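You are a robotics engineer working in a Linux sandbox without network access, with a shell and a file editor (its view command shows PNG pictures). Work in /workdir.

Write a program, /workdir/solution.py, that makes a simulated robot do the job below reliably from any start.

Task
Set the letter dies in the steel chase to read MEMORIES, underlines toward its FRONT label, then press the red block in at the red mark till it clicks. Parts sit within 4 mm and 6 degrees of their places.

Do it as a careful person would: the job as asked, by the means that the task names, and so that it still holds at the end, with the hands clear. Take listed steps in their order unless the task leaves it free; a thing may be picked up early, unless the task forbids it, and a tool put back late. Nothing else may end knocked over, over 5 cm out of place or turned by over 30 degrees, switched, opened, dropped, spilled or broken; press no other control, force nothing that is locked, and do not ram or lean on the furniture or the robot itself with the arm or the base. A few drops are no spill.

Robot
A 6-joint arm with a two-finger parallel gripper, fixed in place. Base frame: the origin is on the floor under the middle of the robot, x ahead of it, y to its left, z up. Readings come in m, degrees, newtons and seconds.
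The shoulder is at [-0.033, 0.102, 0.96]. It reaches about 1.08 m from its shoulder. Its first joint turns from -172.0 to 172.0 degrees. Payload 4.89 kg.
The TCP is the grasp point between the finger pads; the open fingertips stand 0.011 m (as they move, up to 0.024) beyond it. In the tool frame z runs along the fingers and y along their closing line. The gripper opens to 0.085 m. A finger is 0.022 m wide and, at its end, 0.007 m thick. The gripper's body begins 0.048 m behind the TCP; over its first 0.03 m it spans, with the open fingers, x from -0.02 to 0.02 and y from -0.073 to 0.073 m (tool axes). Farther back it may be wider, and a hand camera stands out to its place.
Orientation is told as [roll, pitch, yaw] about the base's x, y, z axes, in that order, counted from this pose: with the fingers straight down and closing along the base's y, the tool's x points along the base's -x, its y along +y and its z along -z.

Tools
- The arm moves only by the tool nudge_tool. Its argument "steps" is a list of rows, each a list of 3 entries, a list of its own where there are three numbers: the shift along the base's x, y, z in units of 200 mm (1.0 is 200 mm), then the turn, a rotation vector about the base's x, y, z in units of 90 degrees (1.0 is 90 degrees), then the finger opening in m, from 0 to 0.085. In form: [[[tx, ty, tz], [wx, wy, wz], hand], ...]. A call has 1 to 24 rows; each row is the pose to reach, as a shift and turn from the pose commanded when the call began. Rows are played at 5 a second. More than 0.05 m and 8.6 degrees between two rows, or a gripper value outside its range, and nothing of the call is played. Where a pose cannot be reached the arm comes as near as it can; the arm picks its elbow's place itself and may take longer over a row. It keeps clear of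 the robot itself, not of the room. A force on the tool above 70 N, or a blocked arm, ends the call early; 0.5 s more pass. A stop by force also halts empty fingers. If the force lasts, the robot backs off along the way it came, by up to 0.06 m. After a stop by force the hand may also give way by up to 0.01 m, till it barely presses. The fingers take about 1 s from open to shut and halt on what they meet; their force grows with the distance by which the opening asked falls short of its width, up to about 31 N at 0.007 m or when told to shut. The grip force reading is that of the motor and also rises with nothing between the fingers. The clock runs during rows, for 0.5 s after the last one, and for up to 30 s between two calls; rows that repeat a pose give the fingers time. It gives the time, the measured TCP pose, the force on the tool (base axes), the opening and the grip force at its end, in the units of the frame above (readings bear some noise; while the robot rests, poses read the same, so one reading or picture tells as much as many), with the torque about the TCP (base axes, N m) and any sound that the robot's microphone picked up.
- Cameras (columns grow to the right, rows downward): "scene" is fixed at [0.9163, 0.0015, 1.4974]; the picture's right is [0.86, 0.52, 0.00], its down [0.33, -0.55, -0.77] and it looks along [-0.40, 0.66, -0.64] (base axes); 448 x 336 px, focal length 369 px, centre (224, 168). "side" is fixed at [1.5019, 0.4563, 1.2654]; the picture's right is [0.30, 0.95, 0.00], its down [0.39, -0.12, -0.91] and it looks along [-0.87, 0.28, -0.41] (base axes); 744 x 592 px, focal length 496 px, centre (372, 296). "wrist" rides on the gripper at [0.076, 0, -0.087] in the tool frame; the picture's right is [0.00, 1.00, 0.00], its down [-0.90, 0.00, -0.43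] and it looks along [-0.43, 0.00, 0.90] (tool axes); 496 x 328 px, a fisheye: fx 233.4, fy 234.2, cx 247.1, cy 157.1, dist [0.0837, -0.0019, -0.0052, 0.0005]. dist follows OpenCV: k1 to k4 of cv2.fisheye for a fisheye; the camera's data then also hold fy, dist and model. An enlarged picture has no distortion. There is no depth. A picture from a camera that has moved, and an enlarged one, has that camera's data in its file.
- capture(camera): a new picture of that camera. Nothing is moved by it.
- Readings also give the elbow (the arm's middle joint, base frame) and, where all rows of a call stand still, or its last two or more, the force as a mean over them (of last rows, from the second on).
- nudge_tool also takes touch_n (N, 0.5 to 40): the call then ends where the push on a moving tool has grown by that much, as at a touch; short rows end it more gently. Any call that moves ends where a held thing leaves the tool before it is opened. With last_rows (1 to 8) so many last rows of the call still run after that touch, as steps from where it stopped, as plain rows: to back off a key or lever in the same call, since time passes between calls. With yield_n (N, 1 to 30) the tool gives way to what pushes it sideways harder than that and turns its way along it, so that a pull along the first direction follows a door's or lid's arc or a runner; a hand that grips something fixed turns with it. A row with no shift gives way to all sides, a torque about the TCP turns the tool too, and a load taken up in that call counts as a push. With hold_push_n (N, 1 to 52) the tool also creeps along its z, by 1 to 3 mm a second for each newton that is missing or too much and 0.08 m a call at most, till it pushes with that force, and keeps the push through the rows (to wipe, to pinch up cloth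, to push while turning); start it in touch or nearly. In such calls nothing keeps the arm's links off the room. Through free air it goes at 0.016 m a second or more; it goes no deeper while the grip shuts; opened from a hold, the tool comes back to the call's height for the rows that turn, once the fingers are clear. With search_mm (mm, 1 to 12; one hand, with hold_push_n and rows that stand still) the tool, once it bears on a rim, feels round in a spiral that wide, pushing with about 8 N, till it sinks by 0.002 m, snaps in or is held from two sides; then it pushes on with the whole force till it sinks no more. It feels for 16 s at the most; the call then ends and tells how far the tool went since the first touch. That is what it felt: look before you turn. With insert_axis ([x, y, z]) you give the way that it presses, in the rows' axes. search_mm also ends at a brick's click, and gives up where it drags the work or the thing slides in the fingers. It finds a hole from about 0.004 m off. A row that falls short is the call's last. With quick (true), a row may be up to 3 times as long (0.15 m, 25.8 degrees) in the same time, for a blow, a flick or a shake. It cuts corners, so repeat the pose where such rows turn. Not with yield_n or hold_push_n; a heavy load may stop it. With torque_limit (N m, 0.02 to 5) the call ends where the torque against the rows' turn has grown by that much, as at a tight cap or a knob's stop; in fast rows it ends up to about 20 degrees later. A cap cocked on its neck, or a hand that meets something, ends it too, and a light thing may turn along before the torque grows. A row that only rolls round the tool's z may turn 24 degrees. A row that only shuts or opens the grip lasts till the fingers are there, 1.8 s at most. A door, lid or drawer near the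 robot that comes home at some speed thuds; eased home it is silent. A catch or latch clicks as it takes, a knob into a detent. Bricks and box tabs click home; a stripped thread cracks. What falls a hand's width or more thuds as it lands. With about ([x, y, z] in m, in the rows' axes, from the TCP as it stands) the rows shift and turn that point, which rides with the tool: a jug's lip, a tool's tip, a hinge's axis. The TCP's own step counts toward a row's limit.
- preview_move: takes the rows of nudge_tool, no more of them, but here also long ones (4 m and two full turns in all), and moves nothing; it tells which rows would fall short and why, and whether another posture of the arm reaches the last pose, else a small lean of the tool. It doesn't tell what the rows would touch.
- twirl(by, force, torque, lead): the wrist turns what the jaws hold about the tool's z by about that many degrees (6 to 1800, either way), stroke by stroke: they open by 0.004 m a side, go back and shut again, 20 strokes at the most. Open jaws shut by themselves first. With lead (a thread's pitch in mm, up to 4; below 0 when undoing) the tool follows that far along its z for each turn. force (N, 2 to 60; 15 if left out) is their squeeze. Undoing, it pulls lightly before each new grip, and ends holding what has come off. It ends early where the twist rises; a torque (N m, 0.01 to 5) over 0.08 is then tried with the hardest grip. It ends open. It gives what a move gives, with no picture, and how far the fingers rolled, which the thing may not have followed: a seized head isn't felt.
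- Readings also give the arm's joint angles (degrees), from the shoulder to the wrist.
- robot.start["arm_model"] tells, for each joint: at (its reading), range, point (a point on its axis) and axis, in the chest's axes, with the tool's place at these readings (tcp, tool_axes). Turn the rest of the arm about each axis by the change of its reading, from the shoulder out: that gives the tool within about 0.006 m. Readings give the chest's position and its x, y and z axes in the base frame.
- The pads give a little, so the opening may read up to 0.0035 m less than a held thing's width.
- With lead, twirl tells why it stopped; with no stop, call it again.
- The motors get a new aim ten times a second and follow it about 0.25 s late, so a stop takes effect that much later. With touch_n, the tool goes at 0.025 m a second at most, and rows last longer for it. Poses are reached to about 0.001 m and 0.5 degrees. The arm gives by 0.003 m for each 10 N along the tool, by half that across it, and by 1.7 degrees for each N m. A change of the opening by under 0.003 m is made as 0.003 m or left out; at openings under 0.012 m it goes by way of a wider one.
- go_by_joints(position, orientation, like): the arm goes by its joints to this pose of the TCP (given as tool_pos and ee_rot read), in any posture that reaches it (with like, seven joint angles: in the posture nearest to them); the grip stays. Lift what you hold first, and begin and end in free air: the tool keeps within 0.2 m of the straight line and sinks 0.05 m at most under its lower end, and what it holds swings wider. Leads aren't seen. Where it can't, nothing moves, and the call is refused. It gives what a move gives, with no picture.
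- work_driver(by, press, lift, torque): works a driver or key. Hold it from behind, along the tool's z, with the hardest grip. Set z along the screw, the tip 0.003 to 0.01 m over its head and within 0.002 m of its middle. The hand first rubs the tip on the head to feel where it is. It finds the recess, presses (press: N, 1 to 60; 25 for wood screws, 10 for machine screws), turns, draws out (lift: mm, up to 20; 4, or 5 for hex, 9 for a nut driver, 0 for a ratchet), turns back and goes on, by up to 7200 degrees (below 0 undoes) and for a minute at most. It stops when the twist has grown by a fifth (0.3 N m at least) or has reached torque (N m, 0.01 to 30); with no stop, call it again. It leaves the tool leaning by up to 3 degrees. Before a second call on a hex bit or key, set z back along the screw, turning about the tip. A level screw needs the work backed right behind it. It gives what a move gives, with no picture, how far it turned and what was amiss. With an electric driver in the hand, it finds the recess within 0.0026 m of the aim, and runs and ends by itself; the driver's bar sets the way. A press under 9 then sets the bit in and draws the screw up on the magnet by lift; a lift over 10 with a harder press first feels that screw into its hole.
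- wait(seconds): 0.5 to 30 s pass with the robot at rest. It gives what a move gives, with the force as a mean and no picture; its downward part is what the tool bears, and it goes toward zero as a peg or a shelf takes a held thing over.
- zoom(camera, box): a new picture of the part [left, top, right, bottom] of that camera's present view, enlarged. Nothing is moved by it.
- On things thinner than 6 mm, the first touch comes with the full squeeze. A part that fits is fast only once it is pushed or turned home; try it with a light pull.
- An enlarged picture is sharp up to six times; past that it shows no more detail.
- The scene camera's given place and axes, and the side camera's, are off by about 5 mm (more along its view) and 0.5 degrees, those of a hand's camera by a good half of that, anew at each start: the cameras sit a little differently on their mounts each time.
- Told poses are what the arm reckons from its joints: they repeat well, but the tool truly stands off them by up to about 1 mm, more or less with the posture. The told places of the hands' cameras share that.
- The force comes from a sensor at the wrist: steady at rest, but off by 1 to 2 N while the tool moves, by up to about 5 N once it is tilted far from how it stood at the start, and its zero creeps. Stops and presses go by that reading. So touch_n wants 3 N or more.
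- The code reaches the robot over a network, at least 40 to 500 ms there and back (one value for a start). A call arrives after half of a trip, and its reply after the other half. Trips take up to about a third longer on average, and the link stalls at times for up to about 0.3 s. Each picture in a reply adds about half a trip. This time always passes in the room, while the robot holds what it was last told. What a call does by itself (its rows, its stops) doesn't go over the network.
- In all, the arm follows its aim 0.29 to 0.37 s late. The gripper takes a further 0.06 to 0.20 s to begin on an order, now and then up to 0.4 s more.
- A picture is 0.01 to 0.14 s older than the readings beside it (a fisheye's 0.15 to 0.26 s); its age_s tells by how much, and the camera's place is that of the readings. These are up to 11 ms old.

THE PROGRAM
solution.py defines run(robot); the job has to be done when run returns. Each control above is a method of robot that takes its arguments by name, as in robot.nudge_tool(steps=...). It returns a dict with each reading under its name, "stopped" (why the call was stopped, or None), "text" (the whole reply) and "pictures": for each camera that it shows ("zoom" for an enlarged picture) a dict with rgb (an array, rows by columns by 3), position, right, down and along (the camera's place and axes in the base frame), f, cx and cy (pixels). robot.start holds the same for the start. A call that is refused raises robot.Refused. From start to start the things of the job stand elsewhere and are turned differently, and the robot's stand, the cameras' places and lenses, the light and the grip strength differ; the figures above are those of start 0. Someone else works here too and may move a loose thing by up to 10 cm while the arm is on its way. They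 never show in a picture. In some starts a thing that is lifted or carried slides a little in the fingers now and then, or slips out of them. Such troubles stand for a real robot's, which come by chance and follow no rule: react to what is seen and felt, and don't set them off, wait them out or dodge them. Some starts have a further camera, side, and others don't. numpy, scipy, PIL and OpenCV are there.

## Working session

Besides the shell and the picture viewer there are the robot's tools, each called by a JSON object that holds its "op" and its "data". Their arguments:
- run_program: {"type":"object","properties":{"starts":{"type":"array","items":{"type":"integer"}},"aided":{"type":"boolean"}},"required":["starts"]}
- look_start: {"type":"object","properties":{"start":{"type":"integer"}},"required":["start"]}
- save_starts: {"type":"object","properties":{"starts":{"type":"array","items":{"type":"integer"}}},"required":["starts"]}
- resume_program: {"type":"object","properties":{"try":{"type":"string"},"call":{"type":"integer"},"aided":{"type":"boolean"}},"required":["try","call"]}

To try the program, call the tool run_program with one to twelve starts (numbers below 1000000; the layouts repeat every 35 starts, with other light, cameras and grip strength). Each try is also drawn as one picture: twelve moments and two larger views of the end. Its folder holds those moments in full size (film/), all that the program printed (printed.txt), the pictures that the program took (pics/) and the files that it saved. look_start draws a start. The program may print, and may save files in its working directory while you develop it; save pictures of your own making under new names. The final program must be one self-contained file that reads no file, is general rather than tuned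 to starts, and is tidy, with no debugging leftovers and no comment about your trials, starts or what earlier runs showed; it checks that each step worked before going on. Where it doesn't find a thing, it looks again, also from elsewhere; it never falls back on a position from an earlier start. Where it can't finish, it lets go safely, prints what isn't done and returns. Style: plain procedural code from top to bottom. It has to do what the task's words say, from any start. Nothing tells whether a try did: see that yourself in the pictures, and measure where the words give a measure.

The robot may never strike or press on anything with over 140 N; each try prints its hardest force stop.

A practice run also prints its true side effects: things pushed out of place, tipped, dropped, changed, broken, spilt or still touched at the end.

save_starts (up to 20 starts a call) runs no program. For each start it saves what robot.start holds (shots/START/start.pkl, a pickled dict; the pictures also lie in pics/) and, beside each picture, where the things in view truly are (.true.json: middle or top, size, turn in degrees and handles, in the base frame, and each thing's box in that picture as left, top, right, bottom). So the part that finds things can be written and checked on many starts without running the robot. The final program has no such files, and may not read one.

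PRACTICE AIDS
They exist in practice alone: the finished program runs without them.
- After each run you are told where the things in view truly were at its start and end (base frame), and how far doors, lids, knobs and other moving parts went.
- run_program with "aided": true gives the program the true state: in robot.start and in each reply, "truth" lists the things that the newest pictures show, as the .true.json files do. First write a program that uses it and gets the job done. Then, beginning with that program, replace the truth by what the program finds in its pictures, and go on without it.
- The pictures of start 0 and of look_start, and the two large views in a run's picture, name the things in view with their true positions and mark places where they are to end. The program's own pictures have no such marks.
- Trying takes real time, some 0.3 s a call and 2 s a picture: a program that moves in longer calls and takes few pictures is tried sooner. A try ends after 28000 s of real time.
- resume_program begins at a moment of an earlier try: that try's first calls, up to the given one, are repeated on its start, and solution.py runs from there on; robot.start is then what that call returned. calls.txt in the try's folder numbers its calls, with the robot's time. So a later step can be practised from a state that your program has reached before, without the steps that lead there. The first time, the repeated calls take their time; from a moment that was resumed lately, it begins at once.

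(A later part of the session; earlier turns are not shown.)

```bash
cd /workdir && wc -l src/*.py && cat build.sh && cat src/1_model.py src/2_vision.py
```

```text
  173 src/1_model.py
  312 src/2_vision.py
  151 src/3_arm.py
  297 src/4_look.py
  301 src/5_job.py
   66 src/9_debug.py
 1300 total
#!/bin/bash
# build.sh [final|extra files]
cd /workdir
if [ "$1" = final ]; then cat src/[1-5]_*.py > solution.py; else cat src/[1-5]_*.py src/9_debug.py "$@" > solution.py; fi
python3 -m py_compile solution.py
"""Sets the letter dies in the chase to read MEMORIES and locks them with the red block.

Lengths are in millimetres and angles in degrees; poses are 4 x 4 matrices in the base frame.
The chase's frame lies on the table under the middle of its slot, x in the reading direction
and the FRONT label toward -y. A part (die or block) has its frame at its middle, with the
axes of the chase once it is in place.
"""
import itertools

import cv2
import numpy as np
from numpy.linalg import inv, norm
from scipy import ndimage
from scipy.spatial.transform import Rotation

WORD = "MEMORIES"
BLOCK = "red block"
UNREAD = "fallen die"
X, Y, Z = np.eye(3)

PART_HALF = np.array([8.0, 11.0, 13.0])
FACE_Z = 13.7
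BLOCK_CHAMFER, DIE_CHAMFER = 2.0, 0.6

CHASE_HALF = np.array([95.3, 31.2, 9.3])
FLOOR_Z, RIM_Z, LABEL_Z = 8.0, 18.1, 18.6
SLOT_END, SLOT_SIDE = 73.3, 11.35
LABEL = (-85.5, 85.5, -27.7, -14.5)
RED_MARK = (57.2, 73.15, -26.6, -15.65)
MARK_MIDDLE = np.array([65.15, -21.1, LABEL_Z])

FINGERTIP = 23.7  # beyond the TCP, with the fingers nearly shut
WIDE = 85.0
TRAVEL_Z = 90.0  # of the TCP over the table
HAND_MARGIN = 2.2
REACH_MARGIN = 5.0

# The pale share (in ninths) of each square millimetre of the dies' faces.
LETTERS = "MEORIS"
FACE_ART = """
.............. .............. .............. .............. .............. ..............
.............. ..4444444444.. .............. .............. .....5993..... ....356653....
.1221....222.. ..9999999999.. ....356652.... .2999999974... .....5993..... ..2899999981..
.3997....9991. ..9986666666.. ..179999995... .29999999995.. .....5993..... ..8994236996..
.39991..39991. ..996......... ..7984125994.. .2993...1799.. .....5993..... .1995....675..
.39794..59791. ..996......... .2992....599.. .2993....3991. .....5993..... .1996.........
.39697..87791. ..9972222221.. .597.....1992. .2993....5991. .....5993..... ..7998531.....
.395691294791. ..9999999994.. .696......993. .19965556996.. .....5993..... ..179999984...
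.395394591791. ..9998888883.. .696......993. .1999999995... .....5993..... ....25799996..
.39519677.791. ..996......... .498.....1992. .199644798.... .....5993..... ........38992.
.395.6995.791. ..996......... .2993....698.. .1993..1995... .....5993..... .123.....3993.
.396.3992.791. ..996......... ..6995236993.. .1993...5992.. .....5993..... .5993....4992.
.395.198..791. ..99877777772. ...69999994... .1993....898.. .....5993..... .19997557998..
..1...11...1.. ..99999999993. ....245541.... .1883....3884. .....5993..... ..2899999971..
.............. ..33333333331. .............. .............. .....5993..... ....244431....
.............. .............. .............. .............. .............. ..............
.............. .............. .............. .............. .............. ..............
.277777777772. .277777777772. .277777777772. .277777777772. .277777777772. .277777777772.
.399999999993. .399999999993. .399999999993. .399999999993. .399999999993. .399999999993.
.............. .............. .............. .............. .............. ..............
"""
FACES = {
    letter: np.float32([list(map(int, row))
                        for row in FACE_ART.replace(".", "0").split()[k::len(LETTERS)]]) / 9
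    for k, letter in enumerate(LETTERS)
}


# ---------------------------------------------------------------- geometry

def unit(vectors):
    return vectors / np.maximum(norm(vectors, axis=-1, keepdims=True), 1e-9)


def frame(position=(0, 0, 0), turn=(0, 0, 0)):
    pose = np.eye(4)
    pose[:3, :3] = cv2.Rodrigues(np.radians(np.array(turn, float)))[0]
    pose[:3, 3] = position
    return pose


def apply(pose, points):
    return np.asarray(points) @ pose[:3, :3].T + pose[:3, 3]


def turned(pose, pivot, turn):
    return frame(pivot, turn) @ frame(-pivot) @ pose


def turn_between(first, second):
    return Rotation.from_matrix(second[:3, :3] @ first[:3, :3].T).as_rotvec(degrees=True)


def heading(vector):
    return np.degrees(np.arctan2(vector[1], vector[0]))


def angle(first, second):
    return np.degrees(np.arccos(np.clip(unit(first) @ unit(second), -1, 1)))


def wrapped(degrees):
    return (degrees + 180) % 360 - 180


def grid(xs, ys, zs):
    return np.array(list(itertools.product(xs, ys, zs)), float)


def rectangle(left, right, front, back, z):
    return np.array([[left, front, z], [right, front, z], [right, back, z], [left, back, z]])


def sides(corners):
    return np.stack([corners, np.roll(corners, -1, axis=0)], axis=1)


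def box_distance(points, pose, half):
    """The distance of the nearest of the points from a box; below zero inside it."""
    out = np.abs((points - pose[:3, 3]) @ pose[:3, :3]) - half
    return np.min(norm(np.maximum(out, 0), axis=-1) + np.minimum(out.max(axis=-1), 0))


def chase_edges():
    x, y, _ = CHASE_HALF
    outlines = [rectangle(*LABEL, LABEL_Z), rectangle(*RED_MARK, LABEL_Z),
                rectangle(-SLOT_END, SLOT_END, -SLOT_SIDE, SLOT_SIDE, RIM_Z),
                rectangle(-x, x, -y, y, RIM_Z)]
    return np.concatenate([sides(outline) for outline in outlines])


def part_corners(kind):
    """Three rings of corners: the foot, the upper end of its chamfer, and the head."""
    x, y, z = PART_HALF
    cut = BLOCK_CHAMFER if kind == BLOCK else DIE_CHAMFER
    return np.array([rectangle(cut - x, x - cut, cut - y, y - cut, -z),
                     rectangle(-x, x, -y, y, cut - z), rectangle(-x, x, -y, y, z)])


def part_edges(kind, eye):
    """The edges of a part that are seen from a point in its own frame."""
    corners = part_corners(kind).reshape(-1, 3)
    faces = [[3, 2, 1, 0], [8, 9, 10, 11]]
    faces += [[ring + k, ring + (k + 1) % 4, ring + 4 + (k + 1) % 4, ring + 4 + k]
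              for ring in (0, 4) for k in range(4)]
    pairs = set()
    for face in faces:
        a, b, c = corners[face[:3]]
        if np.cross(b - a, c - b) @ (eye - a) > 0:
            pairs |= {tuple(sorted(pair)) for pair in zip(face, face[1:] + face[:1])}
    return corners[np.array(sorted(pairs))]


def solve(residuals, spread, rounds=3):
    """Robust least squares near zero; spread is each unknown's likely size (0 fixes it)."""
    spread = np.array(spread, float)
    free = spread > 0
    prior = 1 / spread[free] ** 2
    values = np.zeros(len(spread))
    for _ in range(rounds):
        misfit = residuals(values)
        slopes = np.array([(residuals(values + step) - misfit) / 0.15
                           for step in 0.15 * np.eye(len(spread))[free]])
        weighted = slopes / (1 + (misfit / 2) ** 2)
        values[free] -= np.linalg.solve(weighted @ slopes.T + np.diag(prior),
                                        weighted @ misfit + prior * values[free])
    return values


def adjusted(pose, values):
    return pose @ frame(values[:3], values[3:])


# ---------------------------------------------------------------- pictures

def make_view(picture, mount):
    """A picture with its camera's pose; mount corrects the pose that is told."""
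    axes = np.column_stack([picture[name] for name in ("right", "down", "along")])
    told = frame(1000 * np.array(picture["position"]),
                 Rotation.from_matrix(axes).as_rotvec(degrees=True))
    rgb = np.float32(picture["rgb"])
    return dict(picture, rgb=rgb, told=told, pose=told @ mount,
                hidden=np.zeros(rgb.shape[:2], np.float32))


def fisheye_radius(view, off_axis):
    return off_axis * np.polyval([*view["dist"][::-1], 1], off_axis ** 2)


def project(view, points):
    local = (points - view["pose"][:3, 3]) @ view["pose"][:3, :3]
    across, depth = local[..., :2], local[..., 2:]
    if view.get("model") == "fisheye":
        off_axis = np.arctan2(norm(across, axis=-1, keepdims=True), depth)
        flat = unit(across) * fisheye_radius(view, off_axis)
    else:
        flat = across / np.maximum(depth, 1)
    return flat * [view["f"], view.get("fy", view["f"])] + [view["cx"], view["cy"]]


def ray(view, pixel):
    flat = (np.array(pixel) - [view["cx"], view["cy"]]) / [view["f"], view.get("fy", view["f"])]
    if view.get("model") == "fisheye":
        angles = np.linspace(0, 1.5, 300)
        flat = unit(flat) * np.tan(np.interp(norm(flat), fisheye_radius(view, angles), angles))
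    return view["pose"][:3, :3] @ unit(np.append(flat, 1))


def at_height(view, pixel, z):
    eye, way = view["pose"][:3, 3], ray(view, pixel)
    return eye + way * (z - eye[2]) / min(way[2], -0.05)


def pixels_per_mm(view, point):
    return view["f"] / norm(point - view["pose"][:3, 3])


def sample(image, pixels, outside=0.0):
    where = np.float32(pixels.reshape(-1, pixels.shape[-2], 2) - 0.5)
    values = cv2.remap(image, where, None, cv2.INTER_LINEAR, borderValue=outside)
    return values.reshape(pixels.shape[:-1] + image.shape[2:])


def blurred(image, sigma):
    return cv2.GaussianBlur(image, (0, 0), max(float(sigma), 0.2))


def correlation(values, pattern):
    values = values - values.mean(axis=-1, keepdims=True)
    return unit(values) @ unit(pattern - pattern.mean())


def silhouette(view, solids):
    """A mask of what the convex solids, each given by its corners, cover in a view."""
    mask = np.zeros(view["rgb"].shape[:2], np.uint8)
    for corners in solids:
        pixels = np.clip(project(view, corners.reshape(-1, 3)) - 0.5, -9000, 9000)
        cv2.fillConvexPoly(mask, cv2.convexHull(np.int32(16 * pixels)), 1, shift=4)
    return mask


def solids_of(parts):
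    return [apply(part["pose"], part_corners(part["kind"]) * 1.08) for part in parts]


def redness(view):
    red, green, blue = cv2.split(blurred(view["rgb"], 0.7))
    return (red - green - np.abs(green - blue)) / (red + green + blue + 30)


def colour_mask(view, kind):
    """The pixels that have the red of the block, or the brass of the dies."""
    if kind == BLOCK:
        return redness(view) > 0.15
    red, green, blue = cv2.split(blurred(view["rgb"], 1))
    return ((green - blue) / (green + blue + 16) > 0.45) & (green > 0.4 * red) & (green < 1.2 * red)


# ---------------------------------------------------------------- fitting models to pictures

def trace_edges(view, pose, edges, reach):
    """Seeks a model's edges up to reach from where they are expected in a view."""
    scale = pixels_per_mm(view, pose[:3, 3])
    points, ways = [], []
    for start, end in edges:
        count = int(norm(end - start) / 1.5)
        points += [start + (end - start) * (k + 1) / (count + 1) for k in range(count)]
        ways += [unit(end - start)] * count
    points, ways = np.array(points), np.array(ways)
    pixels = project(view, apply(pose, points))
    along = unit(project(view, apply(pose, points + ways)) - pixels)
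    normals = along[:, ::-1] * [-1, 1]
    steps = np.arange(-reach * scale - 2.5, reach * scale + 2.6, 0.25)
    lines = pixels[:, None] + steps[:, None] * normals[:, None]
    profile = np.mean([sample(view["rgb"], lines + k * along[:, None]) for k in range(-2, 3)], 0)
    contrast = norm(ndimage.gaussian_filter1d(profile, 4, axis=1, order=1), axis=2)[:, 6:-6]
    best = contrast.argmax(axis=1)
    in_sight = sample(view["hidden"], lines, outside=1.0).max(axis=1) < 0.5
    found = in_sight & (contrast.max(axis=1) > 0.25) & (best > 0) & (best < contrast.shape[1] - 1)
    pixels = pixels + steps[best + 6, None] * normals
    return dict(points=points[found], normals=normals[found], pixels=pixels[found],
                noise=max(0.4, 0.12 * scale), expected=in_sight.sum())


def edge_misfit(view, pose, trace):
    offsets = project(view, apply(pose, trace["points"])) - trace["pixels"]
    return (offsets * trace["normals"]).sum(axis=1) / trace["noise"]


def fit_edges(views, pose, kind, spread, reaches=(2.5, 1.5, 1.2)):
    """Fits a part, or the chase for kind None. Gives the pose and the share of edges met."""
    for reach in reaches:
        traces = []
        for view in views:
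            eye = apply(inv(pose), view["pose"][:3, 3])
            edges = part_edges(kind, eye) if kind else chase_edges()
            traces.append(trace_edges(view, pose, edges, reach))

        def misfit(values):
            return np.concatenate([edge_misfit(view, adjusted(pose, values), trace)
                                   for view, trace in zip(views, traces)])

        pose = adjusted(pose, solve(misfit, spread))
    met = np.sum(np.abs(misfit(np.zeros(6))) < 2.5)
    return pose, met / max(sum(trace["expected"] for trace in traces), 20)


def support(view, kind, pose):
    """How strongly a view bears out the edges, and the letter, of a part at this pose."""
    ends = project(view, apply(pose, part_edges(kind, apply(inv(pose), view["pose"][:3, 3]))))
    ways = ends[:, 1] - ends[:, 0]
    pixels = np.linspace(ends[:, 0], ends[:, 1], 14, axis=1)[:, 1:-1]
    across = unit(ways[:, None, ::-1]) * [-1, 1] * 0.7 * pixels_per_mm(view, pose[:3, 3])
    inner, outer = (np.sqrt(sample(view["rgb"], pixels + side * across)) for side in (1, -1))
    jumps = norm((inner - outer).reshape(-1, 3, 4, 3).mean(axis=2), axis=2)
    strength = np.average(np.log1p(2 * jumps).mean(axis=1), weights=norm(ways, axis=1))
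    if kind in FACES:
        face = np.sqrt(sample(view["rgb"], project(view, apply(pose, face_points(1))))[..., 1])
        strength += correlation(blurred(face, 0.6).ravel(), blurred(FACES[kind], 0.6).ravel())
    return strength


def fit_mount(views, chases):
    """Finds how the wrist camera sits from several views and the chase's pose in each."""
    traces = [trace_edges(view, pose, chase_edges(), 0.8) for view, pose in zip(views, chases)]

    def misfit(values):
        mount, chase = adjusted(frame(), values[:6]), adjusted(chases[0], values[6:])
        return np.concatenate([edge_misfit(dict(view, pose=view["told"] @ mount), chase, trace)
                               for view, trace in zip(views, traces)])

    values = solve(misfit, [3, 3, 3, 0.3, 0.3, 0.3, 10, 10, 10, 0, 0, 2], rounds=25)
    met = np.mean(np.abs(misfit(values)) < 2.5)
    return adjusted(frame(), values[:6]), adjusted(chases[0], values[6:]), met


def spot_chase(view):
    """The likeliest pose of the chase, from its red mark and white label, with its score."""
    shades = [(grid([*range(-44, 54, 8), 77, 82], [-24, -18.5], [LABEL_Z]), 1.0),
              (grid([-83, -75, -67, -59, -51], [-26, -16], [LABEL_Z]), 0.85),
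              (grid([-83.5], [-24, -22, -20, -18], [LABEL_Z]), 0.85),
              (grid([-79, -72, -65, -58, -51], [-21], [LABEL_Z]), 0.6),
              (grid([61, 65, 69], [-23, -19], [LABEL_Z]), 0.15),
              (grid([-93, -90.5, -88, 89, 92], [-25, -21, -17], [RIM_Z]), 0.3),
              (grid(range(-84, 85, 12), [-9, 6, 26], [RIM_Z]), 0.25)]
    points = np.concatenate([group for group, _ in shades]) - MARK_MIDDLE
    pattern = np.concatenate([np.full(len(group), shade) for group, shade in shades])
    yaws = np.arange(0, 360, 1.5)
    fans = np.array([apply(frame(turn=yaw * Z), points) for yaw in yaws])
    red, green = blurred(redness(view), 0.8), blurred(view["rgb"][..., 1], 0.5)
    marks = []
    for level in (0.06, 0.2):
        blobs, count = ndimage.label(red > level)
        numbers = np.arange(1, count + 1)
        for number in numbers[np.argsort(-ndimage.sum(red ** 3, blobs, numbers))[:12]]:
            rows, columns = np.nonzero(blobs == number)
            marks.append((ray(view, [columns.mean() + 0.5, rows.mean() + 0.5]), len(rows)))
    best = (0.0, None)
    for way, area in marks:
        for distance in np.geomspace(120, 2400, 150):
            if way[2] > -0.15 or not 0.3 < area / (-175 * way[2] * (view["f"] / distance) ** 2) < 4:
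                continue
            mark = view["pose"][:3, 3] + way * distance
            values = sample(green, project(view, mark + fans), outside=128.0)
            scores = correlation(values, pattern)
            if scores.max() > best[0]:
                best = (scores.max(), frame(mark, yaws[scores.argmax()] * Z) @ frame(-MARK_MIDDLE))
    return best


def face_points(fineness):
    xs = (np.arange(14 * fineness) + 0.5) / fineness - 7
    ys = 10 - (np.arange(20 * fineness) + 0.5) / fineness
    return np.stack(np.broadcast_arrays(xs[None], ys[:, None], FACE_Z), axis=-1)


def fit_face(views, pose, letter, spread):
    """Fits a die by its printed face. Gives the pose and the least likeness in the views."""
    points = face_points(3)
    pattern = blurred(FACES[letter], 0.6).ravel()
    x, y, _ = face_points(1).reshape(-1, 3).T
    lighting = np.linalg.qr(np.column_stack([pattern, pattern * x, pattern * y, x * 0 + 1, x, y]))[0]
    images = [blurred(view["rgb"][..., 1], 0.12 * pixels_per_mm(view, pose[:3, 3]))
              for view in views]

    def patches(values):
        world = apply(adjusted(pose, values), points)
        cells = [sample(image, project(view, world)).reshape(20, 3, 14, 3).mean(axis=(1, 3))
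                 for view, image in zip(views, images)]
        return np.array([blurred(cell, 0.6).ravel() for cell in cells])

    def misfit(values):
        seen = patches(values)
        rest = seen - seen @ lighting @ lighting.T
        return (rest / (0.2 * seen.std(axis=1, keepdims=True) + 0.1)).ravel()

    values = solve(misfit, spread, rounds=7)
    return adjusted(pose, values), correlation(patches(values), pattern).min()


def read_dies(view, middle, radius):
    """The dies that show their letters near a point, taken to have them at its height."""
    steps = np.arange(-radius, radius) + 0.5
    plane = middle + np.stack(np.broadcast_arrays(steps[None], -steps[:, None], 0.0), axis=-1)
    image = blurred(view["rgb"][..., 1], 0.55 * pixels_per_mm(view, middle))
    flat = np.pad(sample(image, project(view, plane)), radius // 2, mode="edge")
    centre = (len(flat) - 1) / 2
    hits = []
    for yaw in range(0, 360, 10):
        upright = cv2.warpAffine(flat, cv2.getRotationMatrix2D((centre, centre), -yaw, 1), flat.shape)
        variance = cv2.blur(upright ** 2, (14, 20)) - cv2.blur(upright, (14, 20)) ** 2
        for letter, face in FACES.items():
            scores = cv2.matchTemplate(upright, blurred(face, 0.7), cv2.TM_CCOEFF_NORMED)
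            peaks = (scores > 0.65) & (scores == cv2.dilate(scores, None))
            for row, column in np.argwhere(peaks & (variance[10:-9, 7:-6] > 60)):
                offset = [column + 6.5 - centre, centre - row - 9.5, -FACE_Z]
                hits.append((scores[row, column], letter, frame(middle, yaw * Z) @ frame(offset)))
    hits.sort(key=lambda hit: -hit[0])
    dies = []
    while hits:
        rivals = [norm((pose - hits[0][2])[:3, 3]) < 10 for _, _, pose in hits]
        readings = []
        for _, letter, pose in list(itertools.compress(hits, rivals))[:6]:
            pose, _ = fit_face([view], pose, letter, [2, 2, 0, 0, 0, 10])
            _, likeness = fit_face([view], pose, letter, [20, 20, 20, 1, 1, 5])
            readings.append(dict(kind=letter, pose=pose, likeness=likeness))
        dies.append(max(readings, key=lambda die: die["likeness"]))
        hits = [hit for hit, rival in zip(hits, rivals) if not rival]
    return [die for die in dies if die["likeness"] > 0.92]


def blobs_of(mask):
    """The patches of a mask, each as its own mask with its middle pixel."""
    mask = cv2.morphologyEx(np.uint8(mask), cv2.MORPH_OPEN, np.ones((3, 3), np.uint8))
    count, numbers, stats, middles = cv2.connectedComponentsWithStats(mask)
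    return [(numbers == k, middles[k] + 0.5) for k in range(1, count) if stats[k, 4] > 80]


def overlap(views, masks, kind, pose):
    """How well a part at this pose explains the colour masks, from 0 to 1."""
    corners = apply(pose, part_corners(kind))
    both, either = 0, 1
    for view, mask in zip(views, masks):
        drawn = silhouette(view, [corners]) > view["hidden"]
        if kind != BLOCK and apply(inv(pose), view["pose"][:3, 3])[2] > FACE_Z:
            drawn &= silhouette(view, [corners[2]]) == 0
        both += np.count_nonzero(drawn & mask)
        either += np.count_nonzero(drawn | mask)
    return both / either


def climb(score, pose, steps):
    """Shifts and turns a pose by ever finer steps for as long as its score grows."""
    best = score(pose)
    for scale in (1, 0.4, 0.15):
        for _ in range(12):
            before = best
            for step in np.concatenate([steps, -steps]) * scale:
                value = score(adjusted(pose, step))
                if value > best:
                    best, pose = value, adjusted(pose, step)
            if best == before:
                break
    return pose


def fit_solid(views, masks, kind, middle, table_z):
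    """Fits a part that may lie on any face: flat on the table, or freely for table_z None."""
    fits = []
    for roll in (0 * X, 180 * X, 90 * X, 90 * Y):
        up = np.abs(frame(turn=roll)[2, :3]).round()
        place, spread = middle, np.array([2, 2, 2, 6, 6, 6])
        if table_z is not None:
            place, spread = [*middle[:2], table_z + PART_HALF @ up], spread * np.append(1 - up, up)
        for yaws in (range(0, 180, 12), range(180, 360, 12)):
            def score(pose):
                return overlap(views, masks, kind, pose)

            pose = max((frame(place, yaw * Z) @ frame(turn=roll) for yaw in yaws), key=score)
            pose = climb(score, pose, np.diag(spread)[spread > 0])
            pose, met = fit_edges(views, pose, kind, spread, (1.2, 0.8))
            fits.append((0.8 * score(pose) + 0.2 * met, pose))
    return max(fits, key=lambda fit: fit[0])
```

```bash
cd /workdir && cat src/3_arm.py src/4_look.py
```

```text
# ---------------------------------------------------------------- the arm

def measure_arm(start):
    """The few measures of the arm that decide what it reaches."""
    model = start["arm_model"]
    points, axes = 1000 * np.array(model["point"]), np.array(model["axis"])
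    links = np.diff(points[[1, 3, 4]], axis=0)
    return dict(base=1000 * np.array(start["chest position"]) + points[0],
                offset=(points[6] - points[0]) @ axes[1],
                span=norm(np.cross(links, axes[1]), axis=1).sum(),
                link=abs((points[6] - points[5]) @ axes[5]),
                hand=(1000 * np.array(model["tcp"]) - points[5]) @ axes[6],
                twist=min(np.abs(model["range"][6])) - 4)


def wrist(arm, position, approach):
    """The end of the forearm and the way of the link that leads from it to the hand."""
    joint = position - arm["hand"] * approach
    out = joint - arm["base"]
    swing = np.radians(heading(out)) - np.arcsin(min(arm["offset"] / norm(out[:2]), 1))
    link = unit(np.cross(approach, [-np.sin(swing), np.cos(swing), 0]))
    return joint - arm["link"] * link, link


def twist_of(arm, tool):
    """The angle of the last joint at a pose of the tool."""
    _, link = wrist(arm, tool[:3, 3], tool[:3, 2])
    return heading([-link @ tool[:3, 0], link @ tool[:3, 1]])


def tool_by_twist(arm, position, approach, twist):
    _, link = wrist(arm, position, approach)
    tool = frame(position)
    tool[:3, :3] = np.column_stack([-link, np.cross(link, approach), approach])
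    return tool @ frame(turn=twist * Z)


def tool_by_yaw(position, yaw, tilt=0):
    """Fingers down, the camera looking toward yaw; a tilt above zero raises the camera."""
    return frame(position, yaw * Z) @ frame(turn=(180 + tilt) * Y)


def reaches(arm, tool, margin=REACH_MARGIN):
    forearm, _ = wrist(arm, tool[:3, 3], tool[:3, 2])
    return norm(forearm - arm["base"]) <= arm["span"] - margin


def within_reach(arm, tool, pivot, axis=None):
    """Leans the hand about a pivot toward the robot until the arm reaches it."""
    axis = unit(np.cross(pivot - arm["base"], Z)) if axis is None else axis
    for lean in range(50):
        if reaches(arm, turned(tool, pivot, lean * axis)):
            return turned(tool, pivot, lean * axis)
    raise RuntimeError("a place is out of reach")


def note(job, reply):
    turn = Rotation.from_euler("xyz", reply["ee_rot"], degrees=True).as_rotvec(degrees=True)
    job["tool"] = frame(1000 * np.array(reply["tool_pos"]), turn) @ frame(turn=180 * Y)
    job["width"] = 1000 * reply["width"]
    job["clicks"] += "click" in reply["text"] or "snap" in reply["text"]


def in_hand(job):
    return dict(job["held"], pose=job["tool"] @ job["held"]["pose"])


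def play(job, poses, **options):
    """Plays poses as rows. They count from the measured pose, which takes out its error."""
    rows = [[((pose - job["tool"])[:3, 3] / 200).tolist(),
             (turn_between(job["tool"], pose) / 90).tolist(), job["opening"] / 1000]
            for pose in poses]
    reply = job["robot"].nudge_tool(steps=rows, **options)
    note(job, reply)
    if job["held"] and job["width"] < 10:
        job["held"] = None
        raise RuntimeError("a part has slipped out of the fingers")
    return reply["stopped"]


def way_between(arm, start, goal, pace):
    """Poses from start to goal that keep the last joint within its range."""
    ends = np.array([[*pose[:3, 3], *pose[:3, 2], twist_of(arm, pose)] for pose in (start, goal)])
    ends[1, 6] = np.clip(ends[1, 6], -arm["twist"] - 2, arm["twist"] + 2)
    for count in itertools.count(int(norm((goal - start)[:3, 3]) / pace) + 1):
        way = [tool_by_twist(arm, state[:3], unit(state[3:6]), state[6])
               for state in np.linspace(*ends, count + 1)]
        if all(norm(turn_between(a, b)) < 8 for a, b in zip(way, way[1:])):
            return way[1:]


def move(job, *goals, pace=40, rest=0, touch=None):
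    """Moves through the goals. With touch (N), tells whether a touch ended the move."""
    way = []
    for start, goal in zip((job["tool"], *goals), goals):
        way += way_between(job["arm"], start, goal, pace)
    way += way[-1:] * rest
    options = dict(touch_n=touch) if touch else {}
    for first in range(0, len(way), 20):
        lead_in = way_between(job["arm"], job["tool"], way[first], 48)
        stopped = play(job, (lead_in + way[first + 1:first + 20])[:24], **options)
        if stopped and touch:
            return True
        if stopped:
            raise RuntimeError(f"a move was stopped ({stopped})")
    return False


def set_fingers(job, opening):
    job["opening"] = opening
    play(job, [job["tool"]])


def raised(job, tool):
    """The pose at travelling height above a pose."""
    tool = frame(max(job["chase"][2, 3] + TRAVEL_Z - tool[2, 3], 0) * Z) @ tool
    return within_reach(job["arm"], tool, apply(tool, FINGERTIP * Z))


def travel(job, goal, rest=1):
    """Goes up, across and down to a pose in free air."""
    over = [raised(job, pose) for pose in (job["tool"], goal)
            if pose[2, 3] < job["chase"][2, 3] + TRAVEL_Z - 2]
    move(job, *over, goal, rest=rest)
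    if norm((goal - job["tool"])[:3, 3]) > 4:
        move(job, goal, rest=rest)


def hand_boxes(opening):
    """The hand in the tool's frame as boxes, each by two corners; the camera comes last."""
    inner, tip = opening / 2, FINGERTIP - 13 * (opening / WIDE) ** 3
    finger = np.array([[[-11, inner, tip - 38], [11, inner + 7.5, tip]],
                       [[-8, inner + 7, tip - 40], [8, inner + 18, tip - 14]],
                       [[-18, inner + 2, -48], [18, inner + 36, tip - 36]]])
    body = np.array([[[-20, -73, -78], [20, 73, -48]], [[58, -20, -115], [100, 20, -75]]])
    return np.concatenate([finger, finger * [1, -1, 1], body])


def clearance(job, tool, opening, part=None):
    """How far the hand keeps from the table, the chase and all parts but the given one."""
    points = np.concatenate([grid(*np.linspace(*box, 7).T) for box in hand_boxes(opening)])
    points = apply(tool, points)
    gaps = [points[:, 2].min() - job["chase"][2, 3],
            box_distance(points, job["chase"] @ frame(CHASE_HALF * Z), CHASE_HALF)]
    for other in job["parts"]:
        if other is not part:
            half = PART_HALF + Z if other["kind"] in FACES else np.full(3, 15)
            gaps.append(box_distance(points, other["pose"], half))
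    return min(gaps)


# ---------------------------------------------------------------- looking

def zoom(job, camera, pixel, half):
    size = np.array(job["robot"].start["pictures"][camera]["rgb"].shape[1::-1])
    half = int(np.clip(half, 36, size.min() // 2))
    u, v = (int(value) for value in np.clip(pixel, half, size - half))
    reply = job["robot"].zoom(camera=camera, box=[u - half, v - half, u + half, v + half])
    view = make_view(reply["pictures"]["zoom"], job["mount"] if camera == "wrist" else frame())
    if camera == "wrist":
        hand = [apply(job["tool"], grid(*box.T)) for box in hand_boxes(job["width"])[:-1]]
        view["hidden"] += silhouette(view, hand + solids_of([in_hand(job)] if job["held"] else []))
    return view


def look(job, target, radius):
    """An enlarged picture of a place, taken from where the hand is."""
    lens = dict(job["lens"], pose=job["tool"] @ job["eye"] @ job["mount"])
    return zoom(job, "wrist", project(lens, target), radius * pixels_per_mm(lens, target))


def aim_camera(job, target, distance, yaw, tilt=0):
    tool = tool_by_yaw(target, yaw, tilt) @ frame(-apply(job["eye"], distance * Z))
    if not job["held"]:
        job["opening"] = WIDE
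    travel(job, within_reach(job["arm"], tool, target))


def bench(job):
    """The chase's frame, turned half round if need be so that y leads away from the robot."""
    chase = job["chase"]
    return chase @ frame(turn=180 * Z * (chase[:3, 1] @ (chase[:3, 3] - job["arm"]["base"]) < 0))


def over_chase(job, point, margin=0):
    return all(np.abs(apply(inv(job["chase"]), point)[:2]) < CHASE_HALF[:2] + margin)


def off_chase(job):
    return [part for part in job["parts"] if not over_chase(job, part["pose"][:3, 3])]


def chase_in(view):
    score, pose = spot_chase(view)
    if score < 0.55:
        return None
    sight = apply(pose, MARK_MIDDLE) - view["pose"][:3, 3]
    fits = [fit_edges([view], frame(stretch * sight) @ pose, None, [20, 20, 20, 0, 0, 3], (3, 3, 2, 1.5))
            for stretch in np.linspace(-0.09, 0.24, 12)]
    pose, met = max(fits, key=lambda fit: fit[1])
    return pose if met > 0.5 and score + met > 1.35 else None


def scan_for_chase(job, camera):
    """Goes through a camera's view in enlarged tiles, from the middle outward."""
    picture = job["robot"].start["pictures"][camera]
    middle, half = np.array(picture["rgb"].shape[1::-1]) / 2, max(picture["f"] / 4, 80)
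    spans = [np.linspace(half - size, size - half, 2 * int(size / half - 0.2) + 1) for size in middle]
    for offset in sorted(itertools.product(*spans), key=lambda at: np.hypot(at[0], at[1] - 10)):
        pose = chase_in(zoom(job, camera, middle + offset, half))
        if pose is not None and norm(pose[:3, 3] - job["arm"]["base"]) < 1.4 * job["arm"]["span"]:
            yield pose


def chase_sightings(job):
    """Where the fixed cameras see the chase, and then the wrist camera from several sides."""
    arm, home = job["arm"], job["tool"]
    for camera in ("scene", "side"):
        if camera in job["robot"].start["pictures"]:
            yield from scan_for_chase(job, camera)
    for turn in (0, 50, -50, 100, -100):
        move(job, tool_by_yaw(home[:3, 3], heading(home[:3, 3] - arm["base"]) + turn, -20), rest=1)
        yield from scan_for_chase(job, "wrist")


def find_chase(job):
    """Finds the chase, then measures it and the wrist camera's mounting from all round."""
    for job["chase"] in chase_sightings(job):
        views, poses = [], []
        for turn, tilt, distance in ((0, -10, 340), (75, 0, 220), (20, -22, 200),
                                     (-40, 8, 220), (-100, 0, 220)):
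            middle = apply(job["chase"], LABEL_Z * Z)
            aim_camera(job, middle, distance, heading(bench(job)[:3, 1]) + turn, tilt)
            view = look(job, middle, 110 if views else 150)
            pose = chase_in(view)
            if pose is not None:
                job["chase"] = pose
                views.append(view)
                poses.append(pose)
            elif not views:
                break
        if len(views) >= 4:
            mount, chase, met = fit_mount(views, poses)
            if met > 0.7:
                job["mount"], job["chase"] = mount, chase
                return
    job["chase"] = None
    raise RuntimeError("the chase is not to be found")


def track_chase(job, view):
    """Brings the chase's pose up to date; tells whether it is seen where it was."""
    view = dict(view, hidden=view["hidden"] + silhouette(view, solids_of(job["parts"])))
    pose, met = fit_edges([view], job["chase"], None, [0.3, 0.3, 0, 0, 0, 0.1], (2, 1))
    if met > 0.45:
        job["chase"] = pose
    return met > 0.45


def view_chase(job, turn):
    """A close view of the whole chase, which is sought from farther off if it has moved."""
    for distance in (215, 330, 215):
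        middle, yaw = apply(job["chase"], LABEL_Z * Z), heading(bench(job)[:3, 1]) + turn
        aim_camera(job, apply(frame(middle, yaw * Z), (55 if job["held"] else 20) * X), distance, yaw)
        view = look(job, middle, distance - 105)
        if not track_chase(job, view):
            pose = chase_in(view)
            if pose is not None:
                job["parts"] = off_chase(job)
                job["chase"] = frame((job["chase"] - pose)[2, 3] * Z) @ pose
        elif distance < 300:
            return view
    raise RuntimeError("the chase is no longer where it was")


def free_colour(job, view, kind, part=None):
    """A kind's colour in a view, without the red mark and the other dies that were read."""
    if kind == BLOCK:
        known = [apply(job["chase"], rectangle(*np.add(RED_MARK, [-1, 1, -1, 1]), LABEL_Z))]
    else:
        known = solids_of([die for die in job["parts"] if die["kind"] in FACES and die is not part])
    view = dict(view, hidden=view["hidden"] + silhouette(view, known))
    return view, colour_mask(view, kind) & (view["hidden"] == 0)


def enter(job, part):
    """Puts a part on the list in place of whatever was known there."""
    job["parts"] = [other for other in job["parts"]
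                    if norm((other["pose"] - part["pose"])[:2, 3])
                    > (12 if other["kind"] in FACES else 20)] + [part]


def forget(job, part):
    job["parts"] = [other for other in job["parts"] if other is not part]


def rough_parts(job, view):
    """The rough places of the block and of dies that show no letter, from their colours."""
    table_z, parts = job["chase"][2, 3], []
    fringe = np.pad(view["hidden"][3:-3, 3:-3], 3, constant_values=1)
    fringe = cv2.dilate(fringe, np.ones((9, 9))) > 0
    for kind in (BLOCK, UNREAD):
        for blob, pixel in blobs_of(free_colour(job, view, kind)[1]):
            middle = at_height(view, pixel, table_z + 11)
            if over_chase(job, middle):
                middle = at_height(view, pixel, table_z + RIM_Z + 9)
            depth = apply(inv(view["pose"]), middle)
            area = blob.sum() * depth[2] ** 3 / norm(depth) / view["f"] ** 2
            apart = all(norm(die["pose"][:2, 3] - middle[:2]) > 13
                        for die in job["parts"] if die["kind"] in FACES)
            if 200 < area < 1200 and apart and not (blob & fringe).any():
                parts.append(dict(kind=kind, pose=frame(middle)))
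    return parts


def list_parts(job, view, target, radius):
    """Enters the parts that a view shows on the table."""
    middle = np.append(target[:2], job["chase"][2, 3] + PART_HALF[2] + FACE_Z)
    for die in read_dies(view, middle, radius):
        if not over_chase(job, die["pose"][:3, 3]):
            enter(job, die)
    for part in rough_parts(job, view):
        if not over_chase(job, part["pose"][:3, 3]):
            enter(job, part)


def dies_in_row(job):
    """The dies in the slot, from its start, as far as they spell the word."""
    seated = sorted((part for part in job["parts"] if "seat" in part), key=lambda die: die["seat"])
    row = []
    for die, letter in zip(seated, WORD):
        if die["kind"] != letter:
            break
        row.append(die)
    return row


def dies_on_chase(job):
    return sum(part["kind"] != BLOCK and over_chase(job, part["pose"][:3, 3]) for part in job["parts"])


def check_row(job):
    """Enters what is in and on the chase. What seems amiss is checked from other sides."""
    expected, accounts = dies_on_chase(job), []
    for turn in (0, 50, -50):
        view = view_chase(job, turn)
        job["parts"] = off_chase(job)
        for die in read_dies(view, apply(job["chase"], (FLOOR_Z + PART_HALF[2] + FACE_Z) * Z), 100):
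            local = inv(job["chase"]) @ die["pose"]
            if abs(local[0, 3]) < SLOT_END - 6 and abs(local[1, 3]) < 1.3 and angle(local[:3, 0], X) < 5:
                die["seat"] = local[0, 3]
            if over_chase(job, die["pose"][:3, 3]):
                enter(job, die)
        for part in rough_parts(job, view):
            if over_chase(job, part["pose"][:3, 3]):
                enter(job, part)
        count = len(dies_in_row(job))
        if count == dies_on_chase(job) >= expected:
            return
        accounts.append((count, job["parts"]))
    job["parts"] = max(accounts, key=lambda account: account[0])[1]


def doubt(job, part):
    """How often a part was looked for in vain at this one's place."""
    return sum(norm(place - part["pose"][:2, 3]) < 25 for place in job["misses"])


def survey(job):
    """Looks over the table from one place after another until all parts are found."""
    check_row(job)
    job["parts"] = [part for part in job["parts"] if over_chase(job, part["pose"][:3, 3])]
    for x, y, turn in ((0, -50, 0), (-190, -40, 90), (190, -40, -90), (0, 90, 0),
                       (0, -200, 0), (120, -120, -45), (-120, -120, 45)):
        yaw = heading(bench(job)[:3, 1]) + turn
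        station = frame(apply(bench(job), [x, y, 0]), yaw * Z)
        for aside in (0, 230, -230):
            if sum(part["kind"] in FACES or part["kind"] == BLOCK and not doubt(job, part)
                   for part in job["parts"]) > len(WORD):
                return
            if not aside:
                aim_camera(job, station[:3, 3], 320, yaw)
            target = apply(station, [-65, aside, 0])
            list_parts(job, look(job, target, 135), target, 170)


def inspect_solid(job, part):
    """Measures a part that may lie any way up, from three sides; None if it isn't there."""
    middle, kind = part["pose"][:3, 3], part["kind"]
    views, masks, rays = [], [], []
    for turn, tilt, ahead in ((45, -10, 0), (0, 0, 72), (-45, -10, 0)):
        yaw = heading(middle - job["arm"]["base"]) + turn
        aim_camera(job, apply(frame(middle, yaw * Z), ahead * X), 190, yaw, tilt)
        view, mask = free_colour(job, look(job, middle, 48), kind, part)
        near = [(blob, pixel) for blob, pixel in blobs_of(mask)
                if norm(pixel - project(view, middle)) < 25 * pixels_per_mm(view, middle)]
        if near:
            blob, pixel = max(near, key=lambda found: found[0].sum())
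            views.append(view)
            masks.append(blob)
            rays.append(ray(view, pixel))
    if len(views) < 2:
        return None
    across = [np.eye(3) - np.outer(way, way) for way in rays]
    middle = np.linalg.solve(sum(across), sum(a @ view["pose"][:3, 3] for a, view in zip(across, views)))
    table_z = None if over_chase(job, middle, 14) else job["chase"][2, 3]
    score, pose = fit_solid(views, masks, kind, middle, table_z)
    return dict(kind=kind if kind == BLOCK else UNREAD, pose=pose) if score > 0.55 else None


def inspect(job, part, yaw):
    """Measures a part from close by, just before it is taken."""
    middle = part["pose"][:3, 3]
    forget(job, part)
    if part["kind"] in FACES and not over_chase(job, middle, 10):
        aim_camera(job, middle, 195, yaw)
        list_parts(job, look(job, middle, 70), middle, 80)
        found = [die for die in job["parts"]
                 if die["kind"] == part["kind"] and norm(die["pose"][:3, 3] - middle) < 25]
    else:
        found = [inspect_solid(job, part)]
    if not any(found):
        job["misses"].append(middle[:2])
        raise RuntimeError(f"the {part['kind']} is no longer where it was")
    enter(job, found[0])
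    return found[0]


def measure_held(job):
    """Measures how the held part sits in the fingers, and gives the view."""
    kind, tool = job["held"]["kind"], job["tool"]
    expected = tool @ job["held"]["pose"]
    view = look(job, expected[:3, 3], 42)
    bare = dict(view, hidden=0 * view["hidden"])
    closing = np.abs(job["held"]["pose"][1, :3]).round()
    # One picture shows depth poorly, so a part counts as slid only where that fits much better.
    pose, _ = fit_edges([bare], expected, kind, [0.3, 0.3, 0, 0, 0, 0], (1.2, 0.7))
    fits = [(support(bare, kind, pose) + 0.25, pose)]
    for drop, pitch in itertools.product(range(-4, 13, 2), range(-24, 25, 8)):
        pose = frame(-drop * Z) @ expected @ frame(turn=pitch * closing)
        for turning in (0, 6):
            pose, _ = fit_edges([bare], pose, kind, [0.05, 0.05, 3, *turning * closing], (1.5, 0.7))
            turn = norm(turn_between(pose, expected))
            fits.append((support(bare, kind, pose) - 0.07 * np.sqrt(turn), pose))
    job["held"]["pose"] = inv(tool) @ max(fits, key=lambda fit: fit[0])[1]
    return view
```

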